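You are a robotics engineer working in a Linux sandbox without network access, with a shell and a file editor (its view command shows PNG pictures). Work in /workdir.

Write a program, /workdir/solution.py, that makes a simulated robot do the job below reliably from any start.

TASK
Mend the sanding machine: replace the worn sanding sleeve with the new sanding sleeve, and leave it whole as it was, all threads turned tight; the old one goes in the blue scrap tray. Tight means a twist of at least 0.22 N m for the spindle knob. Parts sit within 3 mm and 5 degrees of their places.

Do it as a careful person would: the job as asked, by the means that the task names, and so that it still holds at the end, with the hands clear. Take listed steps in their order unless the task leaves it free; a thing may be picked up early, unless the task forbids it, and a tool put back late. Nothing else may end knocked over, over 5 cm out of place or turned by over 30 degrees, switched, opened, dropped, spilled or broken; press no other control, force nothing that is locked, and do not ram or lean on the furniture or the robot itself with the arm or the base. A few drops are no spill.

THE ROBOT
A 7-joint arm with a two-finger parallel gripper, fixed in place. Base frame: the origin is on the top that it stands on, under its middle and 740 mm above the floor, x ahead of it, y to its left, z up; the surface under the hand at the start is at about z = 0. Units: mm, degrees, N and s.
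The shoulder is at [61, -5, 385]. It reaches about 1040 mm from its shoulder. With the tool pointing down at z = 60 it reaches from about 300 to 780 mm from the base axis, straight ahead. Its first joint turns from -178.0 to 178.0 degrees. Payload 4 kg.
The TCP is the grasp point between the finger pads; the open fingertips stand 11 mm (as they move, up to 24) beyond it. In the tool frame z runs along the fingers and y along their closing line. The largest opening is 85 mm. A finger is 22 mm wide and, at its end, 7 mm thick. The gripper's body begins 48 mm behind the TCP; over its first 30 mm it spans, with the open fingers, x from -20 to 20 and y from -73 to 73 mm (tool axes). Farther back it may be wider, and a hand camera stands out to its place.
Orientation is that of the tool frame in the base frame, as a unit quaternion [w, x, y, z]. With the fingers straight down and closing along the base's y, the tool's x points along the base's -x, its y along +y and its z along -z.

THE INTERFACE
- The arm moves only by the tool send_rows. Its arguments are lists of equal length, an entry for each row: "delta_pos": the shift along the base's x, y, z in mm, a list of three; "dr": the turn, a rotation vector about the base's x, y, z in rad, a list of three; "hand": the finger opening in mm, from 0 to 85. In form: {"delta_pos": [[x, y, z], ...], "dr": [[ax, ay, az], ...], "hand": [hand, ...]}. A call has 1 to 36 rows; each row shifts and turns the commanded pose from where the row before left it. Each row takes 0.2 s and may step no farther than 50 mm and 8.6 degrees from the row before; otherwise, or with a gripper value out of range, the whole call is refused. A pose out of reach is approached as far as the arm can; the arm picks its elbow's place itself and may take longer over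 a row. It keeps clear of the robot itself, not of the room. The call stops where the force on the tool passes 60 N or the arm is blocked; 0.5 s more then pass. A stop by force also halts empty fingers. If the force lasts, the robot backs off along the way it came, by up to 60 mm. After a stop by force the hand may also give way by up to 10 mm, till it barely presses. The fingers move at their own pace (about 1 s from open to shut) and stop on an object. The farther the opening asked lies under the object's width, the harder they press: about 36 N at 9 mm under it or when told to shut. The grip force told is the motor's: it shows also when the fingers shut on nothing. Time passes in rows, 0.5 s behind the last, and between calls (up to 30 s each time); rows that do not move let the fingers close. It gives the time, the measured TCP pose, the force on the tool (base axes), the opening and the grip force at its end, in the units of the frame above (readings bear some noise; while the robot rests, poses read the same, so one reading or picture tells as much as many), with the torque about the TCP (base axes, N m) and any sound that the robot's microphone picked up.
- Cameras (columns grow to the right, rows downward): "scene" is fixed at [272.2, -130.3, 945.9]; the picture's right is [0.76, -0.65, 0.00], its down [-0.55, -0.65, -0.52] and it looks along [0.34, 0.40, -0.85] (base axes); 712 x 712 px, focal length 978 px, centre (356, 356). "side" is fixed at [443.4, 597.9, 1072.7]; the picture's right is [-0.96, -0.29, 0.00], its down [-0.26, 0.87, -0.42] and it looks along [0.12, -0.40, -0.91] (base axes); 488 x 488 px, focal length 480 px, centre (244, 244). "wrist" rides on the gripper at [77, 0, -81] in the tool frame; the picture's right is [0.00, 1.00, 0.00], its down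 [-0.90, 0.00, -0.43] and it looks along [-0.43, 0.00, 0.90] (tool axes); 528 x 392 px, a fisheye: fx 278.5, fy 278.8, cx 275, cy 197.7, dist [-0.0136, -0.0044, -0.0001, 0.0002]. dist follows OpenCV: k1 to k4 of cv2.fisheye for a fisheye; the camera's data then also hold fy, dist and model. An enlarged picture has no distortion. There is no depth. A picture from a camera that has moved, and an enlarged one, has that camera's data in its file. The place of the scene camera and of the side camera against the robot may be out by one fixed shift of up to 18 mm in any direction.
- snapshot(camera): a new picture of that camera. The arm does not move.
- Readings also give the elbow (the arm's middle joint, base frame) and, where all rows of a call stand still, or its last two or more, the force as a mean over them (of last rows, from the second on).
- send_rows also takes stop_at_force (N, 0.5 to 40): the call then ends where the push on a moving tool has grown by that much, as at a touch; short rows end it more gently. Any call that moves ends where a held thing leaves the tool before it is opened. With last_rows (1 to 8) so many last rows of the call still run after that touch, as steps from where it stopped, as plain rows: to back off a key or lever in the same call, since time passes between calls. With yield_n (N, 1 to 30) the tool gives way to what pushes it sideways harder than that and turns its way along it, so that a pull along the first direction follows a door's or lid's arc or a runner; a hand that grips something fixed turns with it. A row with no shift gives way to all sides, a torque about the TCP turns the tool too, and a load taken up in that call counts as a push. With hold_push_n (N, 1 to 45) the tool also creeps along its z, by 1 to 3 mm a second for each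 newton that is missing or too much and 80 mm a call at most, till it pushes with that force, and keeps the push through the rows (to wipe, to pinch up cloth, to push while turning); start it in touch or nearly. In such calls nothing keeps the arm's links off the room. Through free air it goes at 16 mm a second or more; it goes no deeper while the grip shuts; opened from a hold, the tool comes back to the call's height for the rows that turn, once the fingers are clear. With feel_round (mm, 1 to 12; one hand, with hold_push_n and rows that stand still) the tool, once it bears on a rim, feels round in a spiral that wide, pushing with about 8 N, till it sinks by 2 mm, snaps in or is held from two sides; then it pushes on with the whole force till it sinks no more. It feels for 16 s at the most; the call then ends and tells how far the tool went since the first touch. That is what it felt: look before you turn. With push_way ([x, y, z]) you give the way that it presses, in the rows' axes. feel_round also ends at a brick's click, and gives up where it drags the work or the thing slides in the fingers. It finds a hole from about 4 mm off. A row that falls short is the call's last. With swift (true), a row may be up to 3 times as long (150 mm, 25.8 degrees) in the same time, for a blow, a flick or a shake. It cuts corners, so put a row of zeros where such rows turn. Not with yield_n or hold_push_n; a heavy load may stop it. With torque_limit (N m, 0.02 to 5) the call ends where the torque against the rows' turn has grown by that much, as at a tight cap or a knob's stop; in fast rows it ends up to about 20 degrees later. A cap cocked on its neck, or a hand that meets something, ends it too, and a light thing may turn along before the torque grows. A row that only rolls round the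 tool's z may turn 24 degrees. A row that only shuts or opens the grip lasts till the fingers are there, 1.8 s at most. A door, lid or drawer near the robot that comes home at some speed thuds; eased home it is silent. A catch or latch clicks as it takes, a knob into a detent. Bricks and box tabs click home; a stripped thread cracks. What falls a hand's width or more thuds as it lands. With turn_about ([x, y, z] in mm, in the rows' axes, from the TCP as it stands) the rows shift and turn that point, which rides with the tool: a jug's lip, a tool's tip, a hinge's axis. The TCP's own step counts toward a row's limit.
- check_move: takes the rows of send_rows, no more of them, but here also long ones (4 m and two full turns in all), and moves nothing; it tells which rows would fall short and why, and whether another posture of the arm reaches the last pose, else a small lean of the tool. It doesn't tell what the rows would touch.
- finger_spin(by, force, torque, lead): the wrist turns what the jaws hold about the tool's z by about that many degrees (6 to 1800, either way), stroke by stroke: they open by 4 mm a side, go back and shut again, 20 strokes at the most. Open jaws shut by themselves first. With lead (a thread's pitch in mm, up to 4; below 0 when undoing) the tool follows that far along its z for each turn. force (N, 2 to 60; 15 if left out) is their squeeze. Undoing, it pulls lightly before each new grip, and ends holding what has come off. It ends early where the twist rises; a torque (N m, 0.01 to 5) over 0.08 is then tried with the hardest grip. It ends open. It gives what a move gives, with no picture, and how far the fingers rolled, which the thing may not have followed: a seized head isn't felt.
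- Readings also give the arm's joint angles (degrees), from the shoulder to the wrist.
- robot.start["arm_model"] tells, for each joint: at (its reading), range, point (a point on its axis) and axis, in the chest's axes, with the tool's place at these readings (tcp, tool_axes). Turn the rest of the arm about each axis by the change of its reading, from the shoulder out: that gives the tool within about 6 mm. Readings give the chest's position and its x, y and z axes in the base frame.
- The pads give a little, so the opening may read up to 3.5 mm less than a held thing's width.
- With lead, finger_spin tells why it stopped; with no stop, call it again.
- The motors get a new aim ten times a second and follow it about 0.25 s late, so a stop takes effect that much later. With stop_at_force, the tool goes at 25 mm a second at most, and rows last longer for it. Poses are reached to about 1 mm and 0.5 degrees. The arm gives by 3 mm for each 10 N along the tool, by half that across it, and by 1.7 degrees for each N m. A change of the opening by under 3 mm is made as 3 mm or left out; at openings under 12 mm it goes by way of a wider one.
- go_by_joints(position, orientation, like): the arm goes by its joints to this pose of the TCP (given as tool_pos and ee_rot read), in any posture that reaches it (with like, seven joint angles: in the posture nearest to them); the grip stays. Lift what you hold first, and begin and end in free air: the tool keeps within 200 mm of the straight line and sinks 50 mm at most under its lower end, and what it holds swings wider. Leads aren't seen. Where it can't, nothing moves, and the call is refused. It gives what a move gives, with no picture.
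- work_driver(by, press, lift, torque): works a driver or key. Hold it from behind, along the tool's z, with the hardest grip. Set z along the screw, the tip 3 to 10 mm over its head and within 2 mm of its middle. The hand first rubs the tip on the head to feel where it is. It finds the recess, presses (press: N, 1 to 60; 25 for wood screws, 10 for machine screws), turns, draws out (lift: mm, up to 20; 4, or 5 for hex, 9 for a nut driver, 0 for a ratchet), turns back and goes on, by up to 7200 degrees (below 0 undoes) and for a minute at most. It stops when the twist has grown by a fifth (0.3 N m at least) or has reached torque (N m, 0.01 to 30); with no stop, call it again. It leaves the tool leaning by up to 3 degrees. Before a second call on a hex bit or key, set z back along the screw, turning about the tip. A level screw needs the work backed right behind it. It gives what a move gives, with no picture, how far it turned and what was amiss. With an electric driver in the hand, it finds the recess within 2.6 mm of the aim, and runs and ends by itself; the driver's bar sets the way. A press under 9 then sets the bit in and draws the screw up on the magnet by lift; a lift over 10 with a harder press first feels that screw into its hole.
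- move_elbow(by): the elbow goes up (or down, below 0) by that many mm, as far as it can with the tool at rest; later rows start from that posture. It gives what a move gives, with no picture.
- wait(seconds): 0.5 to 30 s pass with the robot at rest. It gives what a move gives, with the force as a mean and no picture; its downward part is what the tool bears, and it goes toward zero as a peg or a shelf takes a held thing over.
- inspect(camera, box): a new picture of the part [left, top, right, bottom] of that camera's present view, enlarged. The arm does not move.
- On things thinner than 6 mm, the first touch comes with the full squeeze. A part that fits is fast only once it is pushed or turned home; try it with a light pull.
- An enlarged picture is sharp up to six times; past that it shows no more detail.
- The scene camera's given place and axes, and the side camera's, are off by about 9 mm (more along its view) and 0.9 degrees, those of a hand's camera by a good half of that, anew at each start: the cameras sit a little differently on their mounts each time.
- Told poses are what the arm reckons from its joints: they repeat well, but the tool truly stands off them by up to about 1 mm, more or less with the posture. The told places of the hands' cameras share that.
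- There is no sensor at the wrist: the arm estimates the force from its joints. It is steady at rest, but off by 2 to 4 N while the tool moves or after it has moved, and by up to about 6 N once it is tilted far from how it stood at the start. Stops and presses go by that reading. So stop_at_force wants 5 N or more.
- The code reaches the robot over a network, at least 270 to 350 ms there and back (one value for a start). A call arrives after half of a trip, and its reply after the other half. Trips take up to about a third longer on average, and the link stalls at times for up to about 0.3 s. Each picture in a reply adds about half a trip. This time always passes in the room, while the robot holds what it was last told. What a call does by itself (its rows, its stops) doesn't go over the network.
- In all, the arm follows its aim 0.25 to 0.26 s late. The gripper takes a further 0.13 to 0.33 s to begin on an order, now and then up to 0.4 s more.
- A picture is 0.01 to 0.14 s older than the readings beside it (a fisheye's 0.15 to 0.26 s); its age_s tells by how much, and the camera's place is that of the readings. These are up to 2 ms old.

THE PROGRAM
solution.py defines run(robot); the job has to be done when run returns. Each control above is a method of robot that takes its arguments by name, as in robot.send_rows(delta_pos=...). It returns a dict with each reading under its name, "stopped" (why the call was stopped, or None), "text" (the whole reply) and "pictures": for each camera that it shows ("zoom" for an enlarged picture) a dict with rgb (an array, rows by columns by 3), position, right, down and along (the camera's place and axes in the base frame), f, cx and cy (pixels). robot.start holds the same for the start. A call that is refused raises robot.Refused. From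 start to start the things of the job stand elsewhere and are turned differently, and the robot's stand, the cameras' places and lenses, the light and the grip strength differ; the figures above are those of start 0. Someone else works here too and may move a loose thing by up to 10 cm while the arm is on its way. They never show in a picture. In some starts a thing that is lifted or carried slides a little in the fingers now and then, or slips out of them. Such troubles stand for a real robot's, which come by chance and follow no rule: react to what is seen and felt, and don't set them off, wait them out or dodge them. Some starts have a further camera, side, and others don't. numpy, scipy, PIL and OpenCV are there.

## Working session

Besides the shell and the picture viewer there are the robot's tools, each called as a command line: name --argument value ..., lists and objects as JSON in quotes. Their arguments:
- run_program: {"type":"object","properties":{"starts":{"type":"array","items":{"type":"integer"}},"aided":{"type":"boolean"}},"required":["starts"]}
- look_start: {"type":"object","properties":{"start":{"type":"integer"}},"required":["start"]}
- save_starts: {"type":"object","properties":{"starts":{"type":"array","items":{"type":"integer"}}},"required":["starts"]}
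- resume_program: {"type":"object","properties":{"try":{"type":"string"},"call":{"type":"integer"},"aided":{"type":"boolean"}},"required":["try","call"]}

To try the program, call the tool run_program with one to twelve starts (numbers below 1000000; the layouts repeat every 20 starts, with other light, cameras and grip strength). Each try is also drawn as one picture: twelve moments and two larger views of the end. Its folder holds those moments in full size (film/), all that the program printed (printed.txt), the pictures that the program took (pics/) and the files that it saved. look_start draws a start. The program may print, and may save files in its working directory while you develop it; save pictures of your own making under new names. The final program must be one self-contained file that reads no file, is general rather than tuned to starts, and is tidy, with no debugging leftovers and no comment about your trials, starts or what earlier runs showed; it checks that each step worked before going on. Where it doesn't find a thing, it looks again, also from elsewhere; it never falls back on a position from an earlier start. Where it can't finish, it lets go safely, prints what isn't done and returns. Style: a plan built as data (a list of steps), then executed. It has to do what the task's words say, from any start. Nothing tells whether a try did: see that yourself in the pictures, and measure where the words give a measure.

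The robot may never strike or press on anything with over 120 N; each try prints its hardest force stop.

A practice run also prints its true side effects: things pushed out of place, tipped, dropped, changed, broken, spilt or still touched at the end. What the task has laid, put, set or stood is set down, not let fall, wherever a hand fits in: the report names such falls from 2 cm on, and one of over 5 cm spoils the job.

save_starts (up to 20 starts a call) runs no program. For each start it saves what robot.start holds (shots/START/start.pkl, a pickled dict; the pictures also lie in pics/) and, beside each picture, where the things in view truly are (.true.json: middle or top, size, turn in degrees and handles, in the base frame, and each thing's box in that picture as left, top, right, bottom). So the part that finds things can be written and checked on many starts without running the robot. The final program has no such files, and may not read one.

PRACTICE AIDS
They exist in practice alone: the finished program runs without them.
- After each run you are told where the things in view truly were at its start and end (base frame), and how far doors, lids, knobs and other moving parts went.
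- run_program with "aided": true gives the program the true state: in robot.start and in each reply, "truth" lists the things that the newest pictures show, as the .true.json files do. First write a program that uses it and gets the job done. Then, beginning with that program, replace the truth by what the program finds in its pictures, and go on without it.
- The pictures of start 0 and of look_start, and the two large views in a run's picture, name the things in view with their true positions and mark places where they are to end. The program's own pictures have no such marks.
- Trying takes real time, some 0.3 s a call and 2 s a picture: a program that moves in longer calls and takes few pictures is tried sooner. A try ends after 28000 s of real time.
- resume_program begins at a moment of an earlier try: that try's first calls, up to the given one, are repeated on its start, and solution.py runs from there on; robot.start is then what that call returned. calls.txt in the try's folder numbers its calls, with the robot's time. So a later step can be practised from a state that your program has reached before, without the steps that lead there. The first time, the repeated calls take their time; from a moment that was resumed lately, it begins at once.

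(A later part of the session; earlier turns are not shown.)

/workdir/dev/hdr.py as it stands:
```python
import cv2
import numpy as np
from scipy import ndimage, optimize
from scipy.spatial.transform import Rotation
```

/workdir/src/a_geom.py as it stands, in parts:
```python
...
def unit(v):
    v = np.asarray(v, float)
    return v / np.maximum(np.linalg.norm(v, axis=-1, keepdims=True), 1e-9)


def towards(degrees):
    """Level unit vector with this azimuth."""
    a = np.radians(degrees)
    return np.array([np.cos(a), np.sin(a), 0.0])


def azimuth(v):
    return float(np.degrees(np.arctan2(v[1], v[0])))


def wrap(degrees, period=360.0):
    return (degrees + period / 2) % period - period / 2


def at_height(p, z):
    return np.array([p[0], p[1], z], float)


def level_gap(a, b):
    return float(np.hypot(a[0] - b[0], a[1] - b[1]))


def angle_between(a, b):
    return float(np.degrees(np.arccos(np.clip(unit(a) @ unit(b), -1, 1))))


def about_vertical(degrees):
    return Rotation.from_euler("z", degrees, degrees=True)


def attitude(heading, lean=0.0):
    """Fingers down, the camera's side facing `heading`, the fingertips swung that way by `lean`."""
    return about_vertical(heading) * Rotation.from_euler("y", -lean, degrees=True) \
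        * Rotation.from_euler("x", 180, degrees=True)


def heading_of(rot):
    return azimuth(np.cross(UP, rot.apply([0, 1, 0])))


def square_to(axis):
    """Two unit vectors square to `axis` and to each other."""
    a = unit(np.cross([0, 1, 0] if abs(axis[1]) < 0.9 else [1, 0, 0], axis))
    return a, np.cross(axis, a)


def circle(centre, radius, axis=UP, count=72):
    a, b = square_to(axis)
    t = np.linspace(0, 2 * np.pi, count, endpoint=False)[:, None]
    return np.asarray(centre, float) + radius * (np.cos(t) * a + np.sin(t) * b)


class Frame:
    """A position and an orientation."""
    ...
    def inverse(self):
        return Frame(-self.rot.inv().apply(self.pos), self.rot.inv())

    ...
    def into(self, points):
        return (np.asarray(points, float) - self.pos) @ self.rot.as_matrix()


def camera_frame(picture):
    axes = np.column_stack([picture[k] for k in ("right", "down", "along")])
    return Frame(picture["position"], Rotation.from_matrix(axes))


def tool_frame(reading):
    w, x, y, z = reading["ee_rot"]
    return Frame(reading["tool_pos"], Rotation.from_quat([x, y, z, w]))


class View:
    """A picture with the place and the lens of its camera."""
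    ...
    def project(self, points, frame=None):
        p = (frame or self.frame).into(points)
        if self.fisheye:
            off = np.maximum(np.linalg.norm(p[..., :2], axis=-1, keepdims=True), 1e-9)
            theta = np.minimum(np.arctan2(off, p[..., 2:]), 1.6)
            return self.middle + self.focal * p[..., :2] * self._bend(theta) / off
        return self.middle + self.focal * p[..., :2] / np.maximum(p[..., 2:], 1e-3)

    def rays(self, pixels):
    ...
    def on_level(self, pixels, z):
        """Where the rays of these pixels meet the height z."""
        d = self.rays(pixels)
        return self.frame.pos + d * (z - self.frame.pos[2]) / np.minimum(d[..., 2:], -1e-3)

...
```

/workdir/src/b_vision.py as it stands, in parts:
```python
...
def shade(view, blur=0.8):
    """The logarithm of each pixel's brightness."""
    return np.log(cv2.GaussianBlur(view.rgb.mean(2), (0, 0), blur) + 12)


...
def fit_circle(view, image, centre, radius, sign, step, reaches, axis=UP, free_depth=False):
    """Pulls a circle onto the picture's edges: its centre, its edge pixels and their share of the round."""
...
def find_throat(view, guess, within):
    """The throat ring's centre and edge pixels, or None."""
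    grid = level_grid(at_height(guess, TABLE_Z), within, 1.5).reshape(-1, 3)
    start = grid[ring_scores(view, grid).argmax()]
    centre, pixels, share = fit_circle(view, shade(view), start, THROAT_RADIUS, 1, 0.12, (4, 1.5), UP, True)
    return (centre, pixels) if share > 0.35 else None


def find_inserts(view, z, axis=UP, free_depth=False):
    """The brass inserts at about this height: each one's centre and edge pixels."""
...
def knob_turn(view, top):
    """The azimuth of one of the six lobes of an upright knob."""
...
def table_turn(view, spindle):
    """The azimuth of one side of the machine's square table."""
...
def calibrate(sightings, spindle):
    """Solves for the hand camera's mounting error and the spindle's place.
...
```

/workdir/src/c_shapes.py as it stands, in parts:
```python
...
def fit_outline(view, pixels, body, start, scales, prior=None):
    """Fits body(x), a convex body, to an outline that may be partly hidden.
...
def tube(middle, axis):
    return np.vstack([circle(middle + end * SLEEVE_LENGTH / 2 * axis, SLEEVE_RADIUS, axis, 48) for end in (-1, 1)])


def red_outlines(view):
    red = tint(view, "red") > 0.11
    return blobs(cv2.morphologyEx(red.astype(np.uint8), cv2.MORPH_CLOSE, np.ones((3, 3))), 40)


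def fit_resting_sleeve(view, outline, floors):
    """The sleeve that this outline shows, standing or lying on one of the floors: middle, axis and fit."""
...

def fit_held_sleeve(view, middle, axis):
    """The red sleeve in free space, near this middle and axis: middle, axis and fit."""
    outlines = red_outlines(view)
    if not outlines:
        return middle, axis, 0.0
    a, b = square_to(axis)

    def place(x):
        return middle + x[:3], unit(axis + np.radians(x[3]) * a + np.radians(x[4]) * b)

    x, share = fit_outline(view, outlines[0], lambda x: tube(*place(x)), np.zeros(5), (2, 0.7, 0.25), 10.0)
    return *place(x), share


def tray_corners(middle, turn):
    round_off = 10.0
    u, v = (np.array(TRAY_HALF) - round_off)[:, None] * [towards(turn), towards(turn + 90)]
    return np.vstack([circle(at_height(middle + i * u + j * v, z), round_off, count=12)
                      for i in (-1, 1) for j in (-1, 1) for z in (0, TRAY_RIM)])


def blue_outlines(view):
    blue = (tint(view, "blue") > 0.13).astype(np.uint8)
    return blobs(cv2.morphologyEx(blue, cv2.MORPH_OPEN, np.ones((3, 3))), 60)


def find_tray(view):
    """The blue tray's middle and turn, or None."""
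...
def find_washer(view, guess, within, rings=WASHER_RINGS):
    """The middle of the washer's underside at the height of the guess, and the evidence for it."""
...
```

View /tmp/a.png

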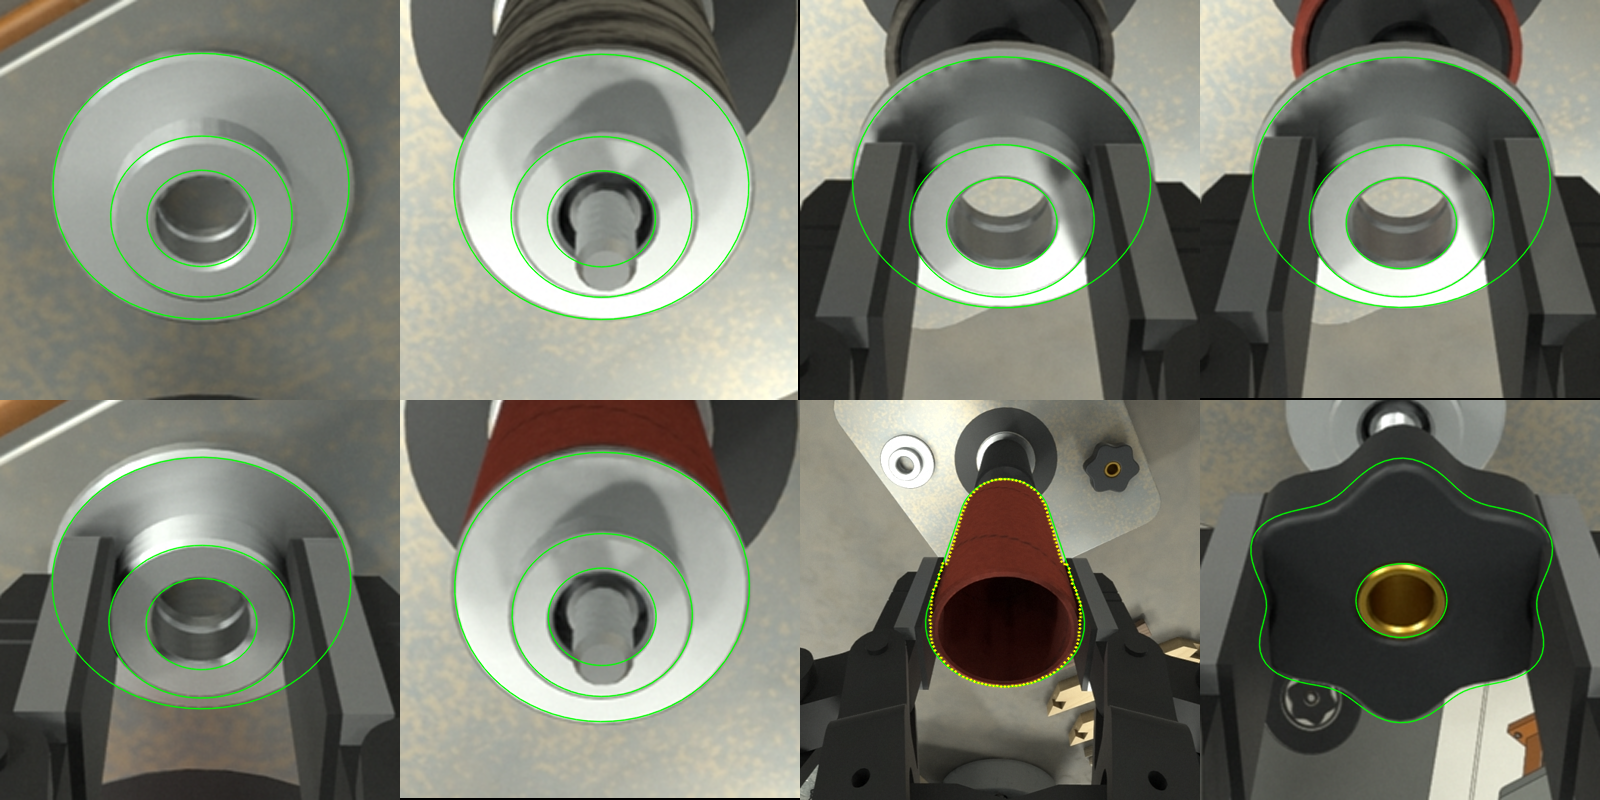

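```bash
cd /workdir
cat > src/_const.py <<'EOF'
# The machine and its parts, in mm; heights are above the bench.
TABLE_Z, TABLE_HALF, THROAT_RADIUS = 84.0, 110.0, 42.0
SLEEVE_SEAT, WASHER_SEAT, KNOB_SEAT, THREAD_TIP, THREAD_PITCH = 86.0, 164.0, 176.0, 190.0, 1.25
SLEEVE_RADIUS, SLEEVE_LENGTH = 22.0, 76.0
WASHER_RINGS = ((21.7, 3.7), (12.7, 11.7), (7.6, 11.7))
INSERT_RADIUS, INSERT_HEIGHT, KNOB_MEAN_RADIUS, KNOB_LOBE = 5.75, 21.6, 18.8, 1.7
KNOB_TOP = KNOB_SEAT + INSERT_HEIGHT
TRAY_HALF, TRAY_RIM, TRAY_FLOOR = (63.0, 78.0), 35.0, 4.0

# Twist in N m. The job asks for 0.22; the reading is noisy, so the knob gets a good margin.
SEATING_TWIST, FINAL_TWIST, LEAST_TWIST = 0.25, 0.50, 0.33

# The wrist turns this far to either side of the arm's direction, in degrees.
SWING = 150.0

# grip: the TCP's height over the part's foot; width: the opening that is read with the part held;
# squeeze and clear: the openings asked for to hold it and to pass round it.
Part = namedtuple("Part", "name height grip width squeeze clear")
KNOB = Part("spindle knob", 22.0, 27.0, 35.3, 20.0, 54.0)
WASHER = Part("clamping washer", 12.0, 29.0, 25.0, 10.0, 46.0)
NEW = Part("new sleeve", SLEEVE_LENGTH, 68.0, 42.5, 36.0, 64.0)
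WORN = NEW._replace(name="worn sleeve")

# Where a part is: the middle of its underside, its own upward axis and, for the knob, a lobe's azimuth.
Place = namedtuple("Place", "foot axis turn", defaults=(None,))


class Setback(Exception):
    """A step did not work out; it may be tried again."""


EOF
sed -i '1i from collections import namedtuple\n' dev/hdr.py
python3 - <<'EOF'
s=open('/workdir/src/c_shapes.py').read()
old=s[s.index('def fit_held_sleeve'):s.index('def tray_corners')]
new='''def beside_pads(view, pixels, tool, opening):
    """Which of the pixels see neither finger pad."""
    eye, d = tool.into(view.frame.pos), view.rays(pixels) @ tool.rot.as_matrix()
    sideways = np.where(np.abs(d[:, 1]) < 1e-6, 1e-6, d[:, 1])
    hits = eye + d * ((np.sign(sideways) * (opening / 2 - 2) - eye[1]) / sideways)[:, None]
    return (np.abs(hits[:, 0]) > 19) | (hits[:, 2] > 32)


def fit_held_sleeve(view, place, tool, opening):
    """The red sleeve between the fingers, near the given place: its place and the fit."""
    outlines = red_outlines(view)
    if not outlines:
        return place, 0.0
    a, b = square_to(place.axis)
    middle = place.foot + place.axis * SLEEVE_LENGTH / 2

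    def pose(x):
        return middle + x[:3], unit(place.axis + np.radians(x[3]) * a + np.radians(x[4]) * b)

    outline = outlines[0][beside_pads(view, outlines[0], tool, opening)]
    x, share = fit_outline(view, outline, lambda x: tube(*pose(x)), np.zeros(5), (2, 0.7, 0.25), 10.0)
    middle, axis = pose(x)
    return Place(middle - axis * SLEEVE_LENGTH / 2, axis), share


'''
s=s.replace(old,new)
open('/workdir/src/c_shapes.py','w').write(s)
EOF
cat > src/d_arm.py <<'EOF'
# --------------------------------------------------------------------- arm

def reach_margin(pos, rot):
    """How far, in mm, the wrist stays inside the shell that the elbow can span."""
    wrist = pos - 310 * rot.apply(UP)
    span = np.hypot(np.hypot(wrist[0], wrist[1]) - 61, wrist[2] - 385)
    return min(span - 255, 722 - span)


def swing_of(pos, rot):
    return wrap(heading_of(rot) - azimuth(pos))


def lean_of(axis):
    """The lean that makes this axis, given in the tool's frame, stand upright."""
    return float(np.degrees(np.arctan2(axis[0], -axis[2])))


def hand_points(opening):
    """Points on the outside of the hand, in the tool's frame."""
    half = opening / 2
    boxes = [((-11, 11), (half, half + 9), (-12, 5, 22)), ((-14, 14), (half, half + 28), (-45, -30, -15)),
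             ((-20, 20), (0, 36, 73), (-78, -48)), ((-65, 0, 45), (0, 42), (-150, -85)),
             ((62, 84, 106), (0, 18), (-115, -72)), ((-50, 30, 112), (0, 58), (-200, -150))]
    return np.array([[x, side * y, z] for xs, ys, zs in boxes for x in xs for y in ys for z in zs
                     for side in (-1, 1)], float)


class Arm:
    """Moves by absolute poses, keeps track of the commanded one and takes hand camera pictures."""

    def __init__(self, robot):
        self.robot = robot
        self.reading = robot.start
        self.aim = tool_frame(robot.start)
        self.asked = 85.0
        self.lens = robot.start["pictures"]["wrist"]
        self.mount = self.aim.inverse() * camera_frame(self.lens)
        self.fix = Frame([0, 0, 0], Rotation.identity())

    @property
    def pos(self):
        return np.array(self.reading["tool_pos"], float)

    @property
    def opening(self):
        return self.reading["opening"]

    def follow(self, frames, openings=None, **options):
        """Sends one row for each frame. Tells whether the call was stopped."""
        openings = openings or [self.asked] * len(frames)
        for first in range(0, len(frames), 36):
            path, hands = [self.aim] + frames[first:first + 36], openings[first:first + 36]
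            steps = list(zip(path, path[1:]))
            self.reading = self.robot.send_rows(
                delta_pos=[(b.pos - a.pos).tolist() for a, b in steps],
                dr=[(b.rot * a.rot.inv()).as_rotvec().tolist() for a, b in steps],
                hand=[float(h) for h in hands], **options)
            self.aim, self.asked = path[-1], hands[-1]
            if self.reading["stopped"]:
                self.aim = self._nearest(steps)
                return True
        return False

    def _nearest(self, steps):
        """A stop leaves the commanded pose on the rows' line, as far along as the tool got."""
        tool, options = tool_frame(self.reading), []
        for a, b in steps:
            shift, turn = b.pos - a.pos, (b.rot * a.rot.inv()).as_rotvec()
            way = np.concatenate([shift, 100 * turn])
            got = np.concatenate([tool.pos - a.pos, 100 * (tool.rot * a.rot.inv()).as_rotvec()])
            t = np.clip(got @ way / max(way @ way, 1e-9), 0, 1)
            options.append((np.linalg.norm(got - t * way), Frame(a.pos + t * shift, Rotation.from_rotvec(t * turn) * a.rot)))
        return min(options, key=lambda option: option[0])[1]

    def path(self, pos, rot=None, step=45.0):
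        """A straight way to the pose, on which the wrist does not pass through its stop."""
        start, rot = self.aim, self.aim.rot if rot is None else rot
        turn = swing_of(pos, rot) - swing_of(start.pos, start.rot) + wrap(azimuth(pos) - azimuth(start.pos))
        if abs(wrap(turn)) < 15 and level_gap(pos, start.pos) < 30:
            turn = wrap(turn)
        tilt = (start.rot.inv() * about_vertical(-turn) * rot).as_rotvec()
        count = int(np.ceil(max(np.linalg.norm(pos - start.pos) / step,
                                (abs(turn) + np.degrees(np.linalg.norm(tilt))) / 8.4, 1)))
        return [Frame(start.pos + t * (pos - start.pos),
                      about_vertical(t * turn) * start.rot * Rotation.from_rotvec(t * tilt))
                for t in np.arange(1, count + 1) / count]

    def move(self, pos, rot=None, opening=None, step=45.0):
        """A move through free air."""
        frames = self.path(pos, rot, step)
        stopped = self.follow(frames, None if opening is None else [opening] * len(frames))
        if stopped or np.linalg.norm(self.pos - pos) > 12:
            raise Setback(f"the arm did not get to its pose ({self.reading['stopped'] or 'out of reach'})")

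    def shift(self, by, step=45.0):
        return self.follow(self.path(self.aim.pos + by, step=step))

    def rise_to(self, z, step=45.0):
        if self.aim.pos[2] < z - 1:
            self.move(at_height(self.aim.pos, z), step=step)

    def feel(self, by, force=7.0, step=2.0):
        """A slow shift that ends at a touch. Tells whether there was one."""
        return self.follow(self.path(self.aim.pos + by, step=step), stop_at_force=force)

    def settle(self, pos, within=0.5, weights=(1, 1, 1)):
        """Takes out what friction leaves between the commanded and the measured position."""
        for _ in range(4):
            error = (pos - self.pos) * weights
            size = np.linalg.norm(error)
            if size < within:
                break
            self.shift(error * max(0.5, 1 - 0.6 / size))

    def rolled(self, degrees, rise=0.0, start=None):
        """Frames that roll the hand about the vertical."""
        start, count = start or self.aim, max(1, int(np.ceil(abs(degrees) / 23.5)))
        return [Frame(start.pos + t * rise * UP, about_vertical(t * degrees) * start.rot)
                for t in np.arange(1, count + 1) / count]

    def grip(self, opening):
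        self.follow([self.aim], [opening])

    def jump(self, pos, rot):
        """Goes by the joints, into the posture with the elbow up and the wrist in mid range."""
        x, y, z, w = rot.as_quat().tolist()
        try:
            self.reading = self.robot.go_by_joints(position=pos.tolist(), orientation=[w, x, y, z],
                                                   like=[azimuth(pos), 10, 0, 95, 0, 55, 0])
        except self.robot.Refused:
            self.move(pos, rot)
            return
        self.aim = tool_frame(self.reading) if self.reading["stopped"] else Frame(pos, rot)

    def twist(self, readings):
        """The mean torque about the vertical."""
        values = []
        for _ in range(readings):
            self.reading = self.robot.wait(seconds=0.5)
            values.append(self.reading["moment"][2])
        return float(np.mean(values))

    def look(self, points=None, margin=10):
        """The hand camera's view, enlarged on the given points if there are any."""
        if points is not None:
            whole = View(self.lens)
            pixels = whole.project(points, tool_frame(self.reading) * self.mount * self.fix)
            size = np.array(whole.rgb.shape[1::-1])
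            half = float(np.clip(np.ptp(pixels, axis=0).max() / 2 + margin, 44, size.min() / 2))
            middle = np.clip((pixels.min(0) + pixels.max(0)) / 2, half, size - half)
            box = [int(v) for v in (*(middle - half), *(middle + half))]
            return View(self.robot.inspect(camera="wrist", box=box)["pictures"]["zoom"], self.fix)
        self.reading = self.robot.snapshot(camera="wrist")
        return View(self.reading["pictures"]["wrist"], self.fix)

    def tool_in(self, view):
        """The tool's frame when this hand camera picture was taken."""
        return view.told * self.mount.inverse()


EOF
cat > src/e_job.py <<'EOF'
# --------------------------------------------------------------------- job

def surround(place, part, extra=0.0):
    """Points round a part, for the camera to take in."""
    return np.vstack([circle(place.foot + h * place.axis, 23 + extra, place.axis, 12) for h in (0, part.height)])


class Job:
    """What is known of the bench, and the steps of the repair."""

    def __init__(self, robot):
        self.robot, self.arm = robot, Arm(robot)
        self.spindle = self.table_turn = self.tray = None
        self.sightings = []
        self.places = {}
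        self.held = self.in_hand = None

    # ---- what is where

    @property
    def outward(self):
        return azimuth(self.spindle)

    def on_spindle(self, z):
        return at_height(self.spindle, z)

    def floor_under(self, point):
        local = about_vertical(-self.table_turn).apply(point - self.spindle)
        return TABLE_Z if np.abs(local[:2]).max() < TABLE_HALF else 0.0

    def clearance(self, pos, rot, opening, ignore=None):
        """The gap between the hand, above its pads, and the machine or the loose parts."""
        points = Frame(pos, rot).out(hand_points(opening))
        local = np.abs(about_vertical(-self.table_turn).apply(points - self.spindle))
        beside = np.linalg.norm(np.maximum(local[:, :2] - TABLE_HALF, 0), axis=1)
        gaps = [np.maximum(beside, 3 * (points[:, 2] - TABLE_Z) + 12)]
        posts = [(self.spindle, 200)] + [(place.foot, place.foot[2] + part.height)
                                         for part, place in self.places.items() if part != ignore]
        for foot, top in posts:
            gaps.append(np.maximum(np.linalg.norm(points[:, :2] - foot[:2], axis=1) - 30, points[:, 2] - top))
        return float(np.min(gaps))

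    def best_attitude(self, pos, options, opening, ignore=None):
        """The (heading, lean) that is within reach, clear of things and easiest on the wrist."""
        def cost(option):
            rot = attitude(*option)
            margin = min(reach_margin(pos + dz * UP, rot) for dz in (0, 60))
            swing = abs(swing_of(pos, rot))
            return (4 * max(0, 25 - self.clearance(pos, rot, opening, ignore)) + 6 * max(0, 15 - margin)
                    + 0.6 * abs(option[1]) + 0.05 * swing + 10 * max(0, swing - 135))
        return min(options, key=cost)

    def travel(self, pos, rot, opening=None):
        """Up, over the spindle's height, and down to the pose."""
        arm = self.arm
        hanging = 25.0 if self.held is None else np.linalg.norm(self.in_hand.foot) + 5
        safe = 208 + hanging
        if level_gap(arm.aim.pos, pos) > 25 or angle_between(arm.aim.rot.apply([1, 0, 0]), rot.apply([1, 0, 0])) > 20:
            arm.rise_to(safe)
            arm.move(at_height(pos, max(safe, pos[2])), rot, opening)
            self.check_hold()
        if np.linalg.norm(arm.aim.pos - pos) > 0.01 or (arm.aim.rot * rot.inv()).magnitude() > 0.001:
            arm.move(pos, rot, opening)

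    def overview(self, point, height=330.0):
        """A wide view from straight above the point."""
        way = towards(azimuth(point))
        distance = np.clip(np.hypot(*point[:2]) - 30, 440, 720)
        self.travel(distance * way + height * UP, attitude(azimuth(point), 25))
        return self.arm.look()

    # ---- finding the machine

    def find_machine(self):
        arm = self.arm
        views = [View(picture) for picture in self.robot.start["pictures"].values()]
        trays = [view.on_level(outlines[0], TRAY_RIM / 2).mean(0)
                 for view in views if (outlines := blue_outlines(view))]
        bearings = [azimuth(tray) for tray in trays if 400 < np.hypot(*tray[:2]) < 1200][:1]
        bearings += [azimuth(arm.pos) + turn for turn in (0, 45, -45, 90, -90)]
        arm.rise_to(380)
        for bearing in bearings:
            if abs(wrap(bearing)) < 130:
                arm.jump(480 * towards(bearing) + 400 * UP, attitude(bearing, 25))
                found = find_machine(arm.look())
                if found is not None:
                    self.spindle = at_height(found, 0)
                    return
        raise Setback("the machine is not in sight")

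    def sight_spindle(self):
        """Adds a picture of the throat ring and the knob to those that place the spindle and the camera."""
        view = self.arm.look(np.vstack([circle(self.on_spindle(TABLE_Z), THROAT_RADIUS),
                                        circle(self.on_spindle(KNOB_TOP), 21)]), 14)
        throat = find_throat(view, self.spindle, 16)
        inserts = [found for found in find_inserts(view, KNOB_TOP, free_depth=True)
                   if np.linalg.norm(found[0] - self.on_spindle(KNOB_TOP)) < 35]
        if throat is None or not inserts:
            raise Setback("the knob and the throat ring are not both in sight")
        self.sightings.append((view, throat[1], inserts[0][1]))
        self.arm.fix, foot, slack = calibrate(self.sightings, self.spindle)
        if slack > 3:
            self.sightings.clear()
            raise Setback("the pictures of the spindle disagree")
        self.spindle = at_height(foot, 0)
        view.frame = view.told * self.arm.fix
        return view

    def measure_machine(self):
        arm = self.arm
        wide = self.overview(self.spindle)
        found = find_machine(wide)
        if found is None:
            self.find_machine()
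            raise Setback("the machine was not where it seemed to be")
        self.spindle = at_height(found, 0)
        for swing, z in ((0, 290), (120, 240), (0, 240), (-120, 240)):
            arm.move(self.on_spindle(z), attitude(self.outward + swing))
            view = self.sight_spindle()
        self.places[KNOB] = Place(self.on_spindle(KNOB_SEAT), UP, knob_turn(view, self.on_spindle(KNOB_TOP)))
        wide.frame = wide.told * arm.fix
        self.table_turn = table_turn(wide, self.spindle)
        self.tray = find_tray(wide)
        if (sleeve := self.spot(NEW, wide)) is not None:
            self.places[NEW] = sleeve

    # ---- finding loose parts

    def spot(self, part, view, near=None):
        """The part's place in this view, or None."""
        if part == NEW:
            fits = [fit_resting_sleeve(view, outline, (0.0,)) for outline in red_outlines(view)[:4]]
            fits = [fit for fit in fits if fit[2] > 0.6]
            if fits:
                middle, axis, _ = max(fits, key=lambda fit: fit[2])
                return Place(middle - axis * SLEEVE_LENGTH / 2, axis)
        if part == KNOB:
            for top, _ in find_inserts(view, near.foot[2] + INSERT_HEIGHT):
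                return Place(top - INSERT_HEIGHT * UP, UP, knob_turn(view, top))
        if part == WASHER:
            foot, evidence = find_washer(view, near.foot, 12)
            if evidence > 0.45:
                return Place(foot, UP)
        return None

    def look_at(self, part, extra=12.0):
        """Looks closely at where the part was last seen. Gives its place, or None if it is not there."""
        known = self.places[part]
        place = self.spot(part, self.arm.look(surround(known, part, extra)), known)
        if place is None or level_gap(place.foot, known.foot) > extra + 10:
            return None
        self.places[part] = place
        return place

    def search(self, part):
        known = self.places.pop(part, None)
        for point in [self.spindle if known is None else known.foot, 0.7 * self.spindle]:
            place = self.spot(part, self.overview(point), known)
            if place is not None:
                self.places[part] = place
                return place
        raise Setback(f"the {part.name} is not in sight")

    # ---- holding

    def close_on(self, part, place):
        arm = self.arm
        arm.grip(part.squeeze)
        if abs(arm.opening - part.width) > 2.5:
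            arm.grip(part.clear)
            raise Setback(f"the fingers did not shut on the {part.name}")
        self.note_hold(part, place, tool_frame(arm.reading))
        self.places.pop(part, None)

    def note_hold(self, part, place, tool):
        self.held, self.in_hand = part, Place(tool.into(place.foot), tool.rot.inv().apply(place.axis))

    def held_place(self, tool=None):
        tool = tool or tool_frame(self.arm.reading)
        return Place(tool.out(self.in_hand.foot), tool.rot.apply(self.in_hand.axis))

    def check_hold(self):
        if self.held is not None and self.arm.opening < self.held.width - 4:
            part, self.held = self.held, None
            raise Setback(f"the {part.name} slipped out of the fingers")

    def pose_for(self, foot, heading):
        """The tool's pose that holds the part upright with its foot there."""
        rot = attitude(heading, lean_of(self.in_hand.axis))
        return foot - rot.apply(self.in_hand.foot), rot

    def let_go(self, rise):
        part, place = self.held, self.held_place()
        self.arm.grip(part.clear)
        self.held = None
        self.arm.move(self.arm.aim.pos + rise * UP)
        return place

    def lower_to(self, z, force=7.0, step=2.0):
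        """Lowers the held part until it bears on something. Gives its foot's height over z."""
        for _ in range(3):
            before = self.held_place().foot[2]
            touched = self.arm.feel((z - 6 - before) * UP, force, step)
            height = self.held_place().foot[2] - z
            if not touched or height < 2 or before - z - height < 0.7:
                break
        return height

    def pick_up(self, part):
        arm = self.arm
        for _ in range(5):
            place = self.places.get(part) or self.search(part)
            headings = np.arange(0, 360, 10) if place.turn is None else place.turn + np.arange(0, 360, 60)
            leans = (0, -10, -20, -30, 10, 20, 30) if part == NEW else (0,)
            rot = attitude(*self.best_attitude(place.foot + part.grip * UP, [(h, l) for h in headings for l in leans],
                                               part.clear, part))
            self.travel(place.foot + (part.height + 55) * UP, rot, part.clear)
            if (place := self.look_at(part)) is None:
                self.search(part)
                continue
            grip = place.foot + part.grip * UP
            arm.move(place.foot + (part.height + 30) * UP)
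            blocked = arm.feel(grip - arm.aim.pos, 9, 5)
            if not blocked:
                arm.settle(grip, 0.8)
                place = self.look_at(part, 4)
            if blocked or place is None or level_gap(place.foot, arm.pos) > 4:
                arm.shift((part.height + 55 - part.grip) * UP)
                continue
            self.close_on(part, place)
            self.measure_hold(arm.look(surround(place, part, 4)), grounded=True)
            return
        raise Setback(f"the {part.name} could not be picked up")

    def measure_hold(self, view, grounded=False):
        """Measures where the part sits in the fingers. Tells whether it sits well enough to be fitted."""
        part, tool = self.held, self.arm.tool_in(view)
        expected = self.held_place(tool)
        if part == NEW:
            place, share = fit_held_sleeve(view, expected, tool, self.arm.opening)
            good = share > 0.6
        elif part == WASHER:
            foot, evidence = find_washer(view, expected.foot, 6)
            place, good = Place(foot, expected.axis), evidence > 0.45
        else:
            found = find_inserts(view, expected.foot[2] + INSERT_HEIGHT)
            good = bool(found)
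            place = Place(found[0][0] - INSERT_HEIGHT * UP, expected.axis) if good else expected
        if good:
            self.note_hold(part, place, tool)
        return good

    def park(self, side):
        """Stands the held part on the machine's table, to one side of the spindle."""
        part, heading = self.held, self.outward + side
        spot = self.on_spindle(TABLE_Z) + 78 * towards(heading)
        self.travel(*self.pose_for(spot + 10 * UP, heading))
        self.check_hold()
        if self.lower_to(TABLE_Z) > 8:
            raise Setback(f"something is under the {part.name}")
        self.places[part] = Place(at_height(self.let_go(45).foot, TABLE_Z), UP)
        if self.look_at(part) is None:
            raise Setback(f"the {part.name} is not standing where it was put")

    def line_up(self, z, swings=(0, 40, -40, 80, -80, 110, -110)):
        """Brings the held part over the spindle with its foot at z, by what one picture shows of both."""
        arm = self.arm
        heading = self.outward + max(swings, key=lambda swing: min(
            30, *(reach_margin(*self.pose_for(self.on_spindle(h), self.outward + swing)) for h in (SLEEVE_SEAT, z))))
        self.travel(*self.pose_for(self.on_spindle(z), heading))
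        self.check_hold()
        view = arm.look(np.vstack([circle(self.on_spindle(TABLE_Z), THROAT_RADIUS),
                                   surround(self.held_place(), self.held)]))
        if not self.measure_hold(view):
            raise Setback(f"the {self.held.name} sits askew in the fingers")
        throat, _, share = fit_circle(view, shade(view), self.on_spindle(TABLE_Z), THROAT_RADIUS, 1, 0.12, (3, 1.2))
        axis = throat if share > 0.3 and level_gap(throat, self.spindle) < 2.5 else self.spindle
        return axis, heading

    def centre_at(self, axis, z, heading):
        pos, rot = self.pose_for(at_height(axis, z), heading)
        self.arm.move(pos, rot, step=12)
        self.arm.settle(pos, 0.45, (1, 1, 0))

    # ---- taking apart

    def regrip(self, back, rise=0.0):
        """Opens, rolls back by a whole number of lobes and shuts on the knob again."""
        arm = self.arm
        level = Frame(arm.aim.pos + rise * UP, arm.aim.rot)
        frames = [level, level] + arm.rolled(back, start=level)
        frames += [frames[-1]] * 3
        arm.follow(frames, [KNOB.squeeze] + [KNOB.clear - 3] * (len(frames) - 2) + [KNOB.squeeze])
        if abs(arm.opening - KNOB.width) > 6.5:
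            raise Setback("the fingers lost the knob")

    def grasp_fitted_knob(self, side):
        """Takes the knob on the spindle by its flats, with the wrist swung far to one side."""
        arm, place = self.arm, self.places[KNOB]
        swing = side * (SWING - 30)
        swing += wrap(place.turn - self.outward - swing, 60)
        grip = self.on_spindle(place.foot[2] + KNOB.grip)
        self.travel(grip + 32 * UP, attitude(self.outward + swing), KNOB.clear)
        if arm.feel(grip - arm.aim.pos, 9, 5):
            raise Setback("the fingers met something beside the knob")
        return swing

    def unscrew_knob(self):
        arm = self.arm
        swing = self.grasp_fitted_knob(-1)
        self.sight_spindle()
        foot = self.on_spindle(KNOB_SEAT)
        arm.settle(foot + KNOB.grip * UP)
        self.close_on(KNOB, Place(foot, UP))
        for _ in range(14):
            stroke = SWING - swing
            rise, start = THREAD_PITCH * stroke / 360, arm.pos[2]
            self.note_hold(KNOB, Place(foot, UP), tool_frame(arm.reading))
            frames = arm.rolled(stroke, rise)
            if arm.follow(frames + [Frame(frames[-1].pos + 4.5 * UP, frames[-1].rot)] * 2):
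                raise Setback("the knob would not turn")
            if arm.pos[2] - start - rise > 2.2:
                arm.move(arm.aim.pos + 22 * UP, step=8)
                self.check_hold()
                return
            foot, swing = foot + rise * UP, -SWING
            self.regrip(-2 * SWING, -4.5)
        raise Setback("the knob does not come off")

    def park_knob(self):
        self.park(-90)

    def remove_washer(self):
        arm = self.arm
        self.places[WASHER] = Place(self.on_spindle(WASHER_SEAT), UP)
        self.travel(self.on_spindle(235), attitude(self.outward), WASHER.clear)
        if (place := self.look_at(WASHER)) is None:
            raise Setback("the washer is not on the spindle")
        grip = place.foot + WASHER.grip * UP
        if arm.feel(grip - arm.aim.pos, 9, 5):
            raise Setback("the fingers met something beside the washer")
        arm.settle(grip, 0.7)
        self.close_on(WASHER, place)
        arm.move(arm.aim.pos + 38 * UP, step=8)
        self.check_hold()
        self.park(90)

    def locate_tray(self):
        for point in (self.spindle, *([self.tray[0]] if self.tray else []),
                      *(750 * towards(self.outward + turn) for turn in (25, -25))):
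            if (tray := find_tray(self.overview(point))) is not None:
                self.tray = tray
                return
        raise Setback("the scrap tray is not in sight")

    def pull_worn_sleeve(self):
        arm = self.arm
        if self.tray is None:
            self.locate_tray()
        tray, grip = self.tray[0], self.on_spindle(SLEEVE_SEAT + WORN.grip)
        lean = max((25, 30, 35, 20, 10, 0), key=lambda lean: min(
            25, reach_margin(at_height(tray, 75), attitude(azimuth(tray), lean)),
            *(reach_margin(grip + dz * UP, attitude(self.outward, lean)) for dz in (0, 125))))
        self.travel(self.on_spindle(230), attitude(self.outward, lean), WORN.clear)
        arm.move(self.on_spindle(192))
        if arm.feel(grip - arm.aim.pos, 9, 5):
            raise Setback("the fingers met something beside the worn sleeve")
        arm.settle(grip, 0.7)
        self.close_on(WORN, Place(self.on_spindle(SLEEVE_SEAT), UP))
        arm.move(arm.aim.pos + 125 * UP, step=10)
        self.check_hold()

    def scrap_worn_sleeve(self):
        arm = self.arm
        for _ in range(4):
            middle = self.tray[0]
            lean = lean_of(self.in_hand.axis)
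            spot = at_height(middle, TRAY_FLOOR)
            options = [(azimuth(middle) + turn, lean) for turn in range(-60, 61, 10)]
            heading, _ = self.best_attitude(spot + WORN.grip * UP, options, WORN.clear)
            pos, rot = self.pose_for(spot + 110 * UP, heading)
            arm.move(at_height(0.35 * self.spindle + 0.65 * pos, arm.aim.pos[2]), rot)
            arm.move(pos)
            self.check_hold()
            tray = find_tray(arm.look())
            if tray is not None and level_gap(tray[0], middle) < 12:
                break
            self.locate_tray()
        else:
            raise Setback("the scrap tray does not stay in sight")
        arm.move(self.pose_for(spot + 14 * UP, heading)[0], step=25)
        self.check_hold()
        self.lower_to(TRAY_FLOOR)
        self.places[WORN] = self.let_go(70)
        arm.look()
        arm.move(at_height(0.35 * self.spindle + 0.65 * arm.aim.pos, 235))

    # ---- putting together

    def fit_over_spindle(self, part, hover, mouth, seat, force):
        arm = self.arm
        if self.held != part:
            self.pick_up(part)
        for _ in range(4):
            axis, heading = self.line_up(hover)
            self.centre_at(axis, mouth, heading)
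            if abs(self.lower_to(seat, force, 4)) < 2.5:
                self.let_go(235 - arm.aim.pos[2])
                return
            arm.move(self.pose_for(at_height(axis, hover), heading)[0], step=10)
        raise Setback(f"the {part.name} does not go onto the spindle")

    def fit_new_sleeve(self):
        self.fit_over_spindle(NEW, THREAD_TIP + 15, WASHER_SEAT + 7, SLEEVE_SEAT, 12)
        self.arm.look(surround(Place(self.on_spindle(SLEEVE_SEAT), UP), NEW, 20))

    def fit_washer(self):
        self.fit_over_spindle(WASHER, THREAD_TIP + 14, THREAD_TIP + 4, WASHER_SEAT, 9)
        self.places[WASHER] = Place(self.on_spindle(WASHER_SEAT), UP)
        if self.look_at(WASHER) is None:
            raise Setback("the washer is not on its seat")

    def start_knob(self):
        arm = self.arm
        if self.held != KNOB:
            self.pick_up(KNOB)
        for _ in range(5):
            axis, heading = self.line_up(THREAD_TIP + 14, (SWING,))
            self.centre_at(axis, THREAD_TIP + 3, heading)
            if self.lower_to(THREAD_TIP - 6, 6) < 2.5:
                arm.shift(-2.5 * UP)
                arm.follow(arm.rolled(-2 * SWING, -THREAD_PITCH * 2 * SWING / 360), torque_limit=SEATING_TWIST)
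                before = arm.pos[2]
                arm.shift(7 * UP)
                if arm.pos[2] - before < 2:
                    arm.shift(-4.5 * UP)
                    return
            arm.move(arm.aim.pos + 20 * UP, step=10)
        raise Setback("the knob does not catch the thread")

    def tighten_knob(self):
        arm = self.arm
        for _ in range(14):
            self.regrip(60 * ((SWING + 1 - swing_of(arm.aim.pos, arm.aim.rot)) // 60))
            stroke = SWING + swing_of(arm.aim.pos, arm.aim.rot)
            slack = arm.reading["moment"][2]
            if arm.follow(arm.rolled(-stroke, -THREAD_PITCH * stroke / 360), torque_limit=SEATING_TWIST):
                break
        else:
            raise Setback("the knob does not come to its seat")
        for _ in range(14):
            arm.follow(arm.rolled(-4))
            if arm.reading["moment"][2] - slack > FINAL_TWIST - 0.1 and (loaded := arm.twist(3)) - slack > FINAL_TWIST:
                break
        loaded = arm.twist(3)
        arm.grip(KNOB.clear)
        self.held = None
        if loaded - arm.twist(4) < LEAST_TWIST:
            raise Setback("the knob is not tight")
        arm.move(arm.aim.pos + 40 * UP)

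    def check_machine(self):
        self.arm.look(np.vstack([circle(self.on_spindle(TABLE_Z), THROAT_RADIUS), circle(self.on_spindle(KNOB_TOP), 21)]))
        self.overview(self.spindle)


Step = namedtuple("Step", "title action tries")

PLAN = [
    Step("find the machine", Job.find_machine, 1),
    Step("measure the machine", Job.measure_machine, 3),
    Step("unscrew the spindle knob", Job.unscrew_knob, 1),
    Step("put the knob aside", Job.park_knob, 1),
    Step("take off the clamping washer", Job.remove_washer, 1),
    Step("pull off the worn sleeve", Job.pull_worn_sleeve, 1),
    Step("put the worn sleeve in the scrap tray", Job.scrap_worn_sleeve, 1),
    Step("fit the new sleeve", Job.fit_new_sleeve, 2),
    Step("fit the clamping washer", Job.fit_washer, 2),
    Step("start the knob on its thread", Job.start_knob, 2),
    Step("tighten the knob", Job.tighten_knob, 1),
    Step("check the machine", Job.check_machine, 1),
]


def run(robot):
    job = Job(robot)
    for index, step in enumerate(PLAN):
        for _ in range(step.tries):
            try:
                step.action(job)
                break
            except (Setback, robot.Refused) as setback:
                print(f"{step.title}: {setback}")
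        else:
            print("Not done:", "; ".join(later.title for later in PLAN[index:]))
            return
    print("Done.")
EOF
cat > dev/logger.py <<'EOF'


# ---- dev logger (not part of the final program)
import pickle, traceback, sys, time
_run = run
class _Spy:
    def __init__(s, r):
        s.r, s.start, s.Refused, s.f, s.n, s.seen = r, r.start, r.Refused, open('log.txt', 'w'), 0, {}
    def say(s, *a):
        print(*a, file=s.f, flush=True)
    def __getattr__(s, name):
        def call(**kw):
            who = '<'.join(f.name for f in traceback.extract_stack()[::-1][1:7] if f.name not in ('follow', 'run', '_wrapped', 'call', '<module>', 'shift', 'main'))
            o = getattr(s.r, name)(**kw); s.n += 1
            line = f'{s.n} {name[:4]} {who[:60]}'
            if 'tool_pos' in o and name != 'inspect':
                t = tool_frame(o)
                line += f" t{o['time_s']} {o['tool_pos']} sw{swing_of(t.pos, t.rot):.0f} F{o['ft_force']} M{o['moment'][2]} o{o['opening']} g{o['grasp_force']} q7 {o['joint angles'][6]}"
                line += ' '.join([''] + [l[:90] for l in o['text'].split('\n') if not l.startswith(('chest', 'elbow', 'joints allow', 'ee_rot', 'tool_pos', 'ft_force', 'joint angles', 'grasp_force', 'opening', 'time_s', 'moment', 'mean force'))])
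            s.say(line)
            if o.get('pictures'):
                for t in o.get('truth') or []:
                    v = (t.get('centre') or t.get('top'), t.get('tilt'))
                    if s.seen.get(t['name']) != v and 'rail' not in t['name'] and 'leaflet' not in t['name']:
                        s.seen[t['name']] = v; s.say('      T', t['name'], v[0], 'yaw', t['yaw'], 'tilt', v[1])
            return o
        return call
def _spy_on(spy, owner, name):
    f = owner[name] if isinstance(owner, dict) else getattr(owner, name)
    def short(x):
        if isinstance(x, np.ndarray): return np.round(x, 2).tolist() if x.size <= 4 else f'[{len(x)}]'
        if isinstance(x, Frame): return [short(x.pos), short(x.rot.as_rotvec(degrees=True))]
        if isinstance(x, Part): return x.name
        if isinstance(x, (tuple, list)): return [short(y) for y in x]
        if isinstance(x, float): return round(float(x), 2)
        return x
    def _wrapped(*a, **k):
        r = f(*a, **k)
        spy.say('    =', name, short(r), *(['hand', short(a[0].in_hand)] if name == 'measure_hold' else []))
        return r
    if isinstance(owner, dict): owner[name] = _wrapped
    else: setattr(owner, name, _wrapped)
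def run(robot):
    spy = _Spy(robot)
    g = globals()
    for n in SPY_FUNCS:
        if n in g: _spy_on(spy, g, n)
        elif hasattr(Job, n): _spy_on(spy, Job, n)
        elif hasattr(Arm, n): _spy_on(spy, Arm, n)
    import builtins
    def _p(*a):
        builtins.print(*a); spy.say('!!', *a)
    g['print'] = _p
    _run(spy)
SPY_FUNCS = 'calibrate find_washer fit_held_sleeve find_tray spot measure_hold line_up lower_to best_attitude twist'.split()
EOF
cat > dev/build.sh <<'EOF'
#!/bin/bash
cd /workdir
cat dev/hdr.py src/_const.py src/[a-z]_*.py > solution.py
if [ "$1" != final ]; then cat dev/logger.py >> solution.py; fi
if [ -n "$2" ]; then cat "$2" >> solution.py; fi
python3 -c "exec(compile(open('solution.py').read(),'solution.py','exec'))"
EOF
chmod +x dev/build.sh; dev/build.sh
```

```text
(no output)
```

run_program --starts '[40,48]' --aided true

```text
start 40: the program crashed; ended at 7 s after 1 calls; force stops 0; side effects: none; picture: runs/010_start40/film.png
truly, at the start (base frame, mm): new sanding sleeve middle [332.0, 182.0, 38.0], turned 134.0 degrees; clamping washer middle [594.0, 127.0, 170.0], turned -135.0 degrees; spindle knob middle [594.0, 127.0, 187.0], turned -135.0 degrees; worn sanding sleeve middle [594.0, 127.0, 124.0], turned -135.0 degrees; bobbin scrap top [778.0, 324.0, 4.0], turned -150.0 degrees
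truly, at the end (base frame, mm): new sanding sleeve middle [332.0, 182.0, 38.0], turned 134.0 degrees; clamping washer middle [594.0, 127.0, 170.0], turned -135.0 degrees; spindle knob middle [594.0, 127.0, 187.0], turned -135.0 degrees; worn sanding sleeve middle [594.0, 127.0, 124.0], turned -135.0 degrees; bobbin scrap top [778.0, 324.0, 4.0], turned -150.0 degrees
Traceback (most recent call last):
  File "solution.py", line 1249, in run
    _run(spy)
    ~~~~^^^^^
  File "solution.py", line 1188, in run
    step.action(job)
    ~~~~~~~~~~~^^^^^
  File "solution.py", line 782, in find_machine
    arm.jump(480 * towards(bearing) + 400 * UP, attitude(bearing, 25))
    ~~~~~~~~^^^^^^^^^^^^^^^^^^^^^^^^^^^^^^^^^^^^^^^^^^^^^^^^^^^^^^^^^^
  File "solution.py", line 666, in jump
    self.reading = self.robot.go_by_joints(position=pos.tolist(), orientation=[w, x, y, z],
                   ~~~~~~~~~~~~~~~~~~~~~~~^^^^^^^^^^^^^^^^^^^^^^^^^^^^^^^^^^^^^^^^^^^^^^^^^
  File "solution.py", line 1215, in call
    s.say(line)
    ~~~~~^^^^^^
  File "solution.py", line 1205, in say
    print(*a, file=s.f, flush=True)
    ~~~~~^^^^^^^^^^^^^^^^^^^^^^^^^^
TypeError: run.<locals>._p() got an unexpected keyword argument 'file'

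start 48: the program crashed; ended at 8 s after 1 calls; force stops 0; side effects: none; picture: runs/010_start48/film.png
truly, at the start (base frame, mm): new sanding sleeve middle [103.0, -237.0, 38.0], turned -179.0 degrees; clamping washer middle [57.0, -523.0, 170.0], turned 135.0 degrees; spindle knob middle [57.0, -523.0, 187.0], turned 135.0 degrees; worn sanding sleeve middle [57.0, -523.0, 124.0], turned 135.0 degrees; bobbin scrap top [275.0, -615.0, 4.0], turned 114.0 degrees
truly, at the end (base frame, mm): new sanding sleeve middle [103.0, -237.0, 38.0], turned -179.0 degrees; clamping washer middle [57.0, -523.0, 170.0], turned 135.0 degrees; spindle knob middle [57.0, -523.0, 187.0], turned 135.0 degrees; worn sanding sleeve middle [57.0, -523.0, 124.0], turned 135.0 degrees; bobbin scrap top [275.0, -615.0, 4.0], turned 114.0 degrees; blue scrap tray middle [275.0, -615.0, 18.0], turned 114.0 degrees
Traceback (most recent call last):
  File "solution.py", line 1249, in run
    _run(spy)
    ~~~~^^^^^
  File "solution.py", line 1188, in run
    step.action(job)
    ~~~~~~~~~~~^^^^^
  File "solution.py", line 782, in find_machine
    arm.jump(480 * towards(bearing) + 400 * UP, attitude(bearing, 25))
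    ~~~~~~~~^^^^^^^^^^^^^^^^^^^^^^^^^^^^^^^^^^^^^^^^^^^^^^^^^^^^^^^^^^
  File "solution.py", line 666, in jump
    self.reading = self.robot.go_by_joints(position=pos.tolist(), orientation=[w, x, y, z],
                   ~~~~~~~~~~~~~~~~~~~~~~~^^^^^^^^^^^^^^^^^^^^^^^^^^^^^^^^^^^^^^^^^^^^^^^^^
  File "solution.py", line 1215, in call
    s.say(line)
    ~~~~~^^^^^^
  File "solution.py", line 1205, in say
    print(*a, file=s.f, flush=True)
    ~~~~~^^^^^^^^^^^^^^^^^^^^^^^^^^
TypeError: run.<locals>._p() got an unexpected keyword argument 'file'
```

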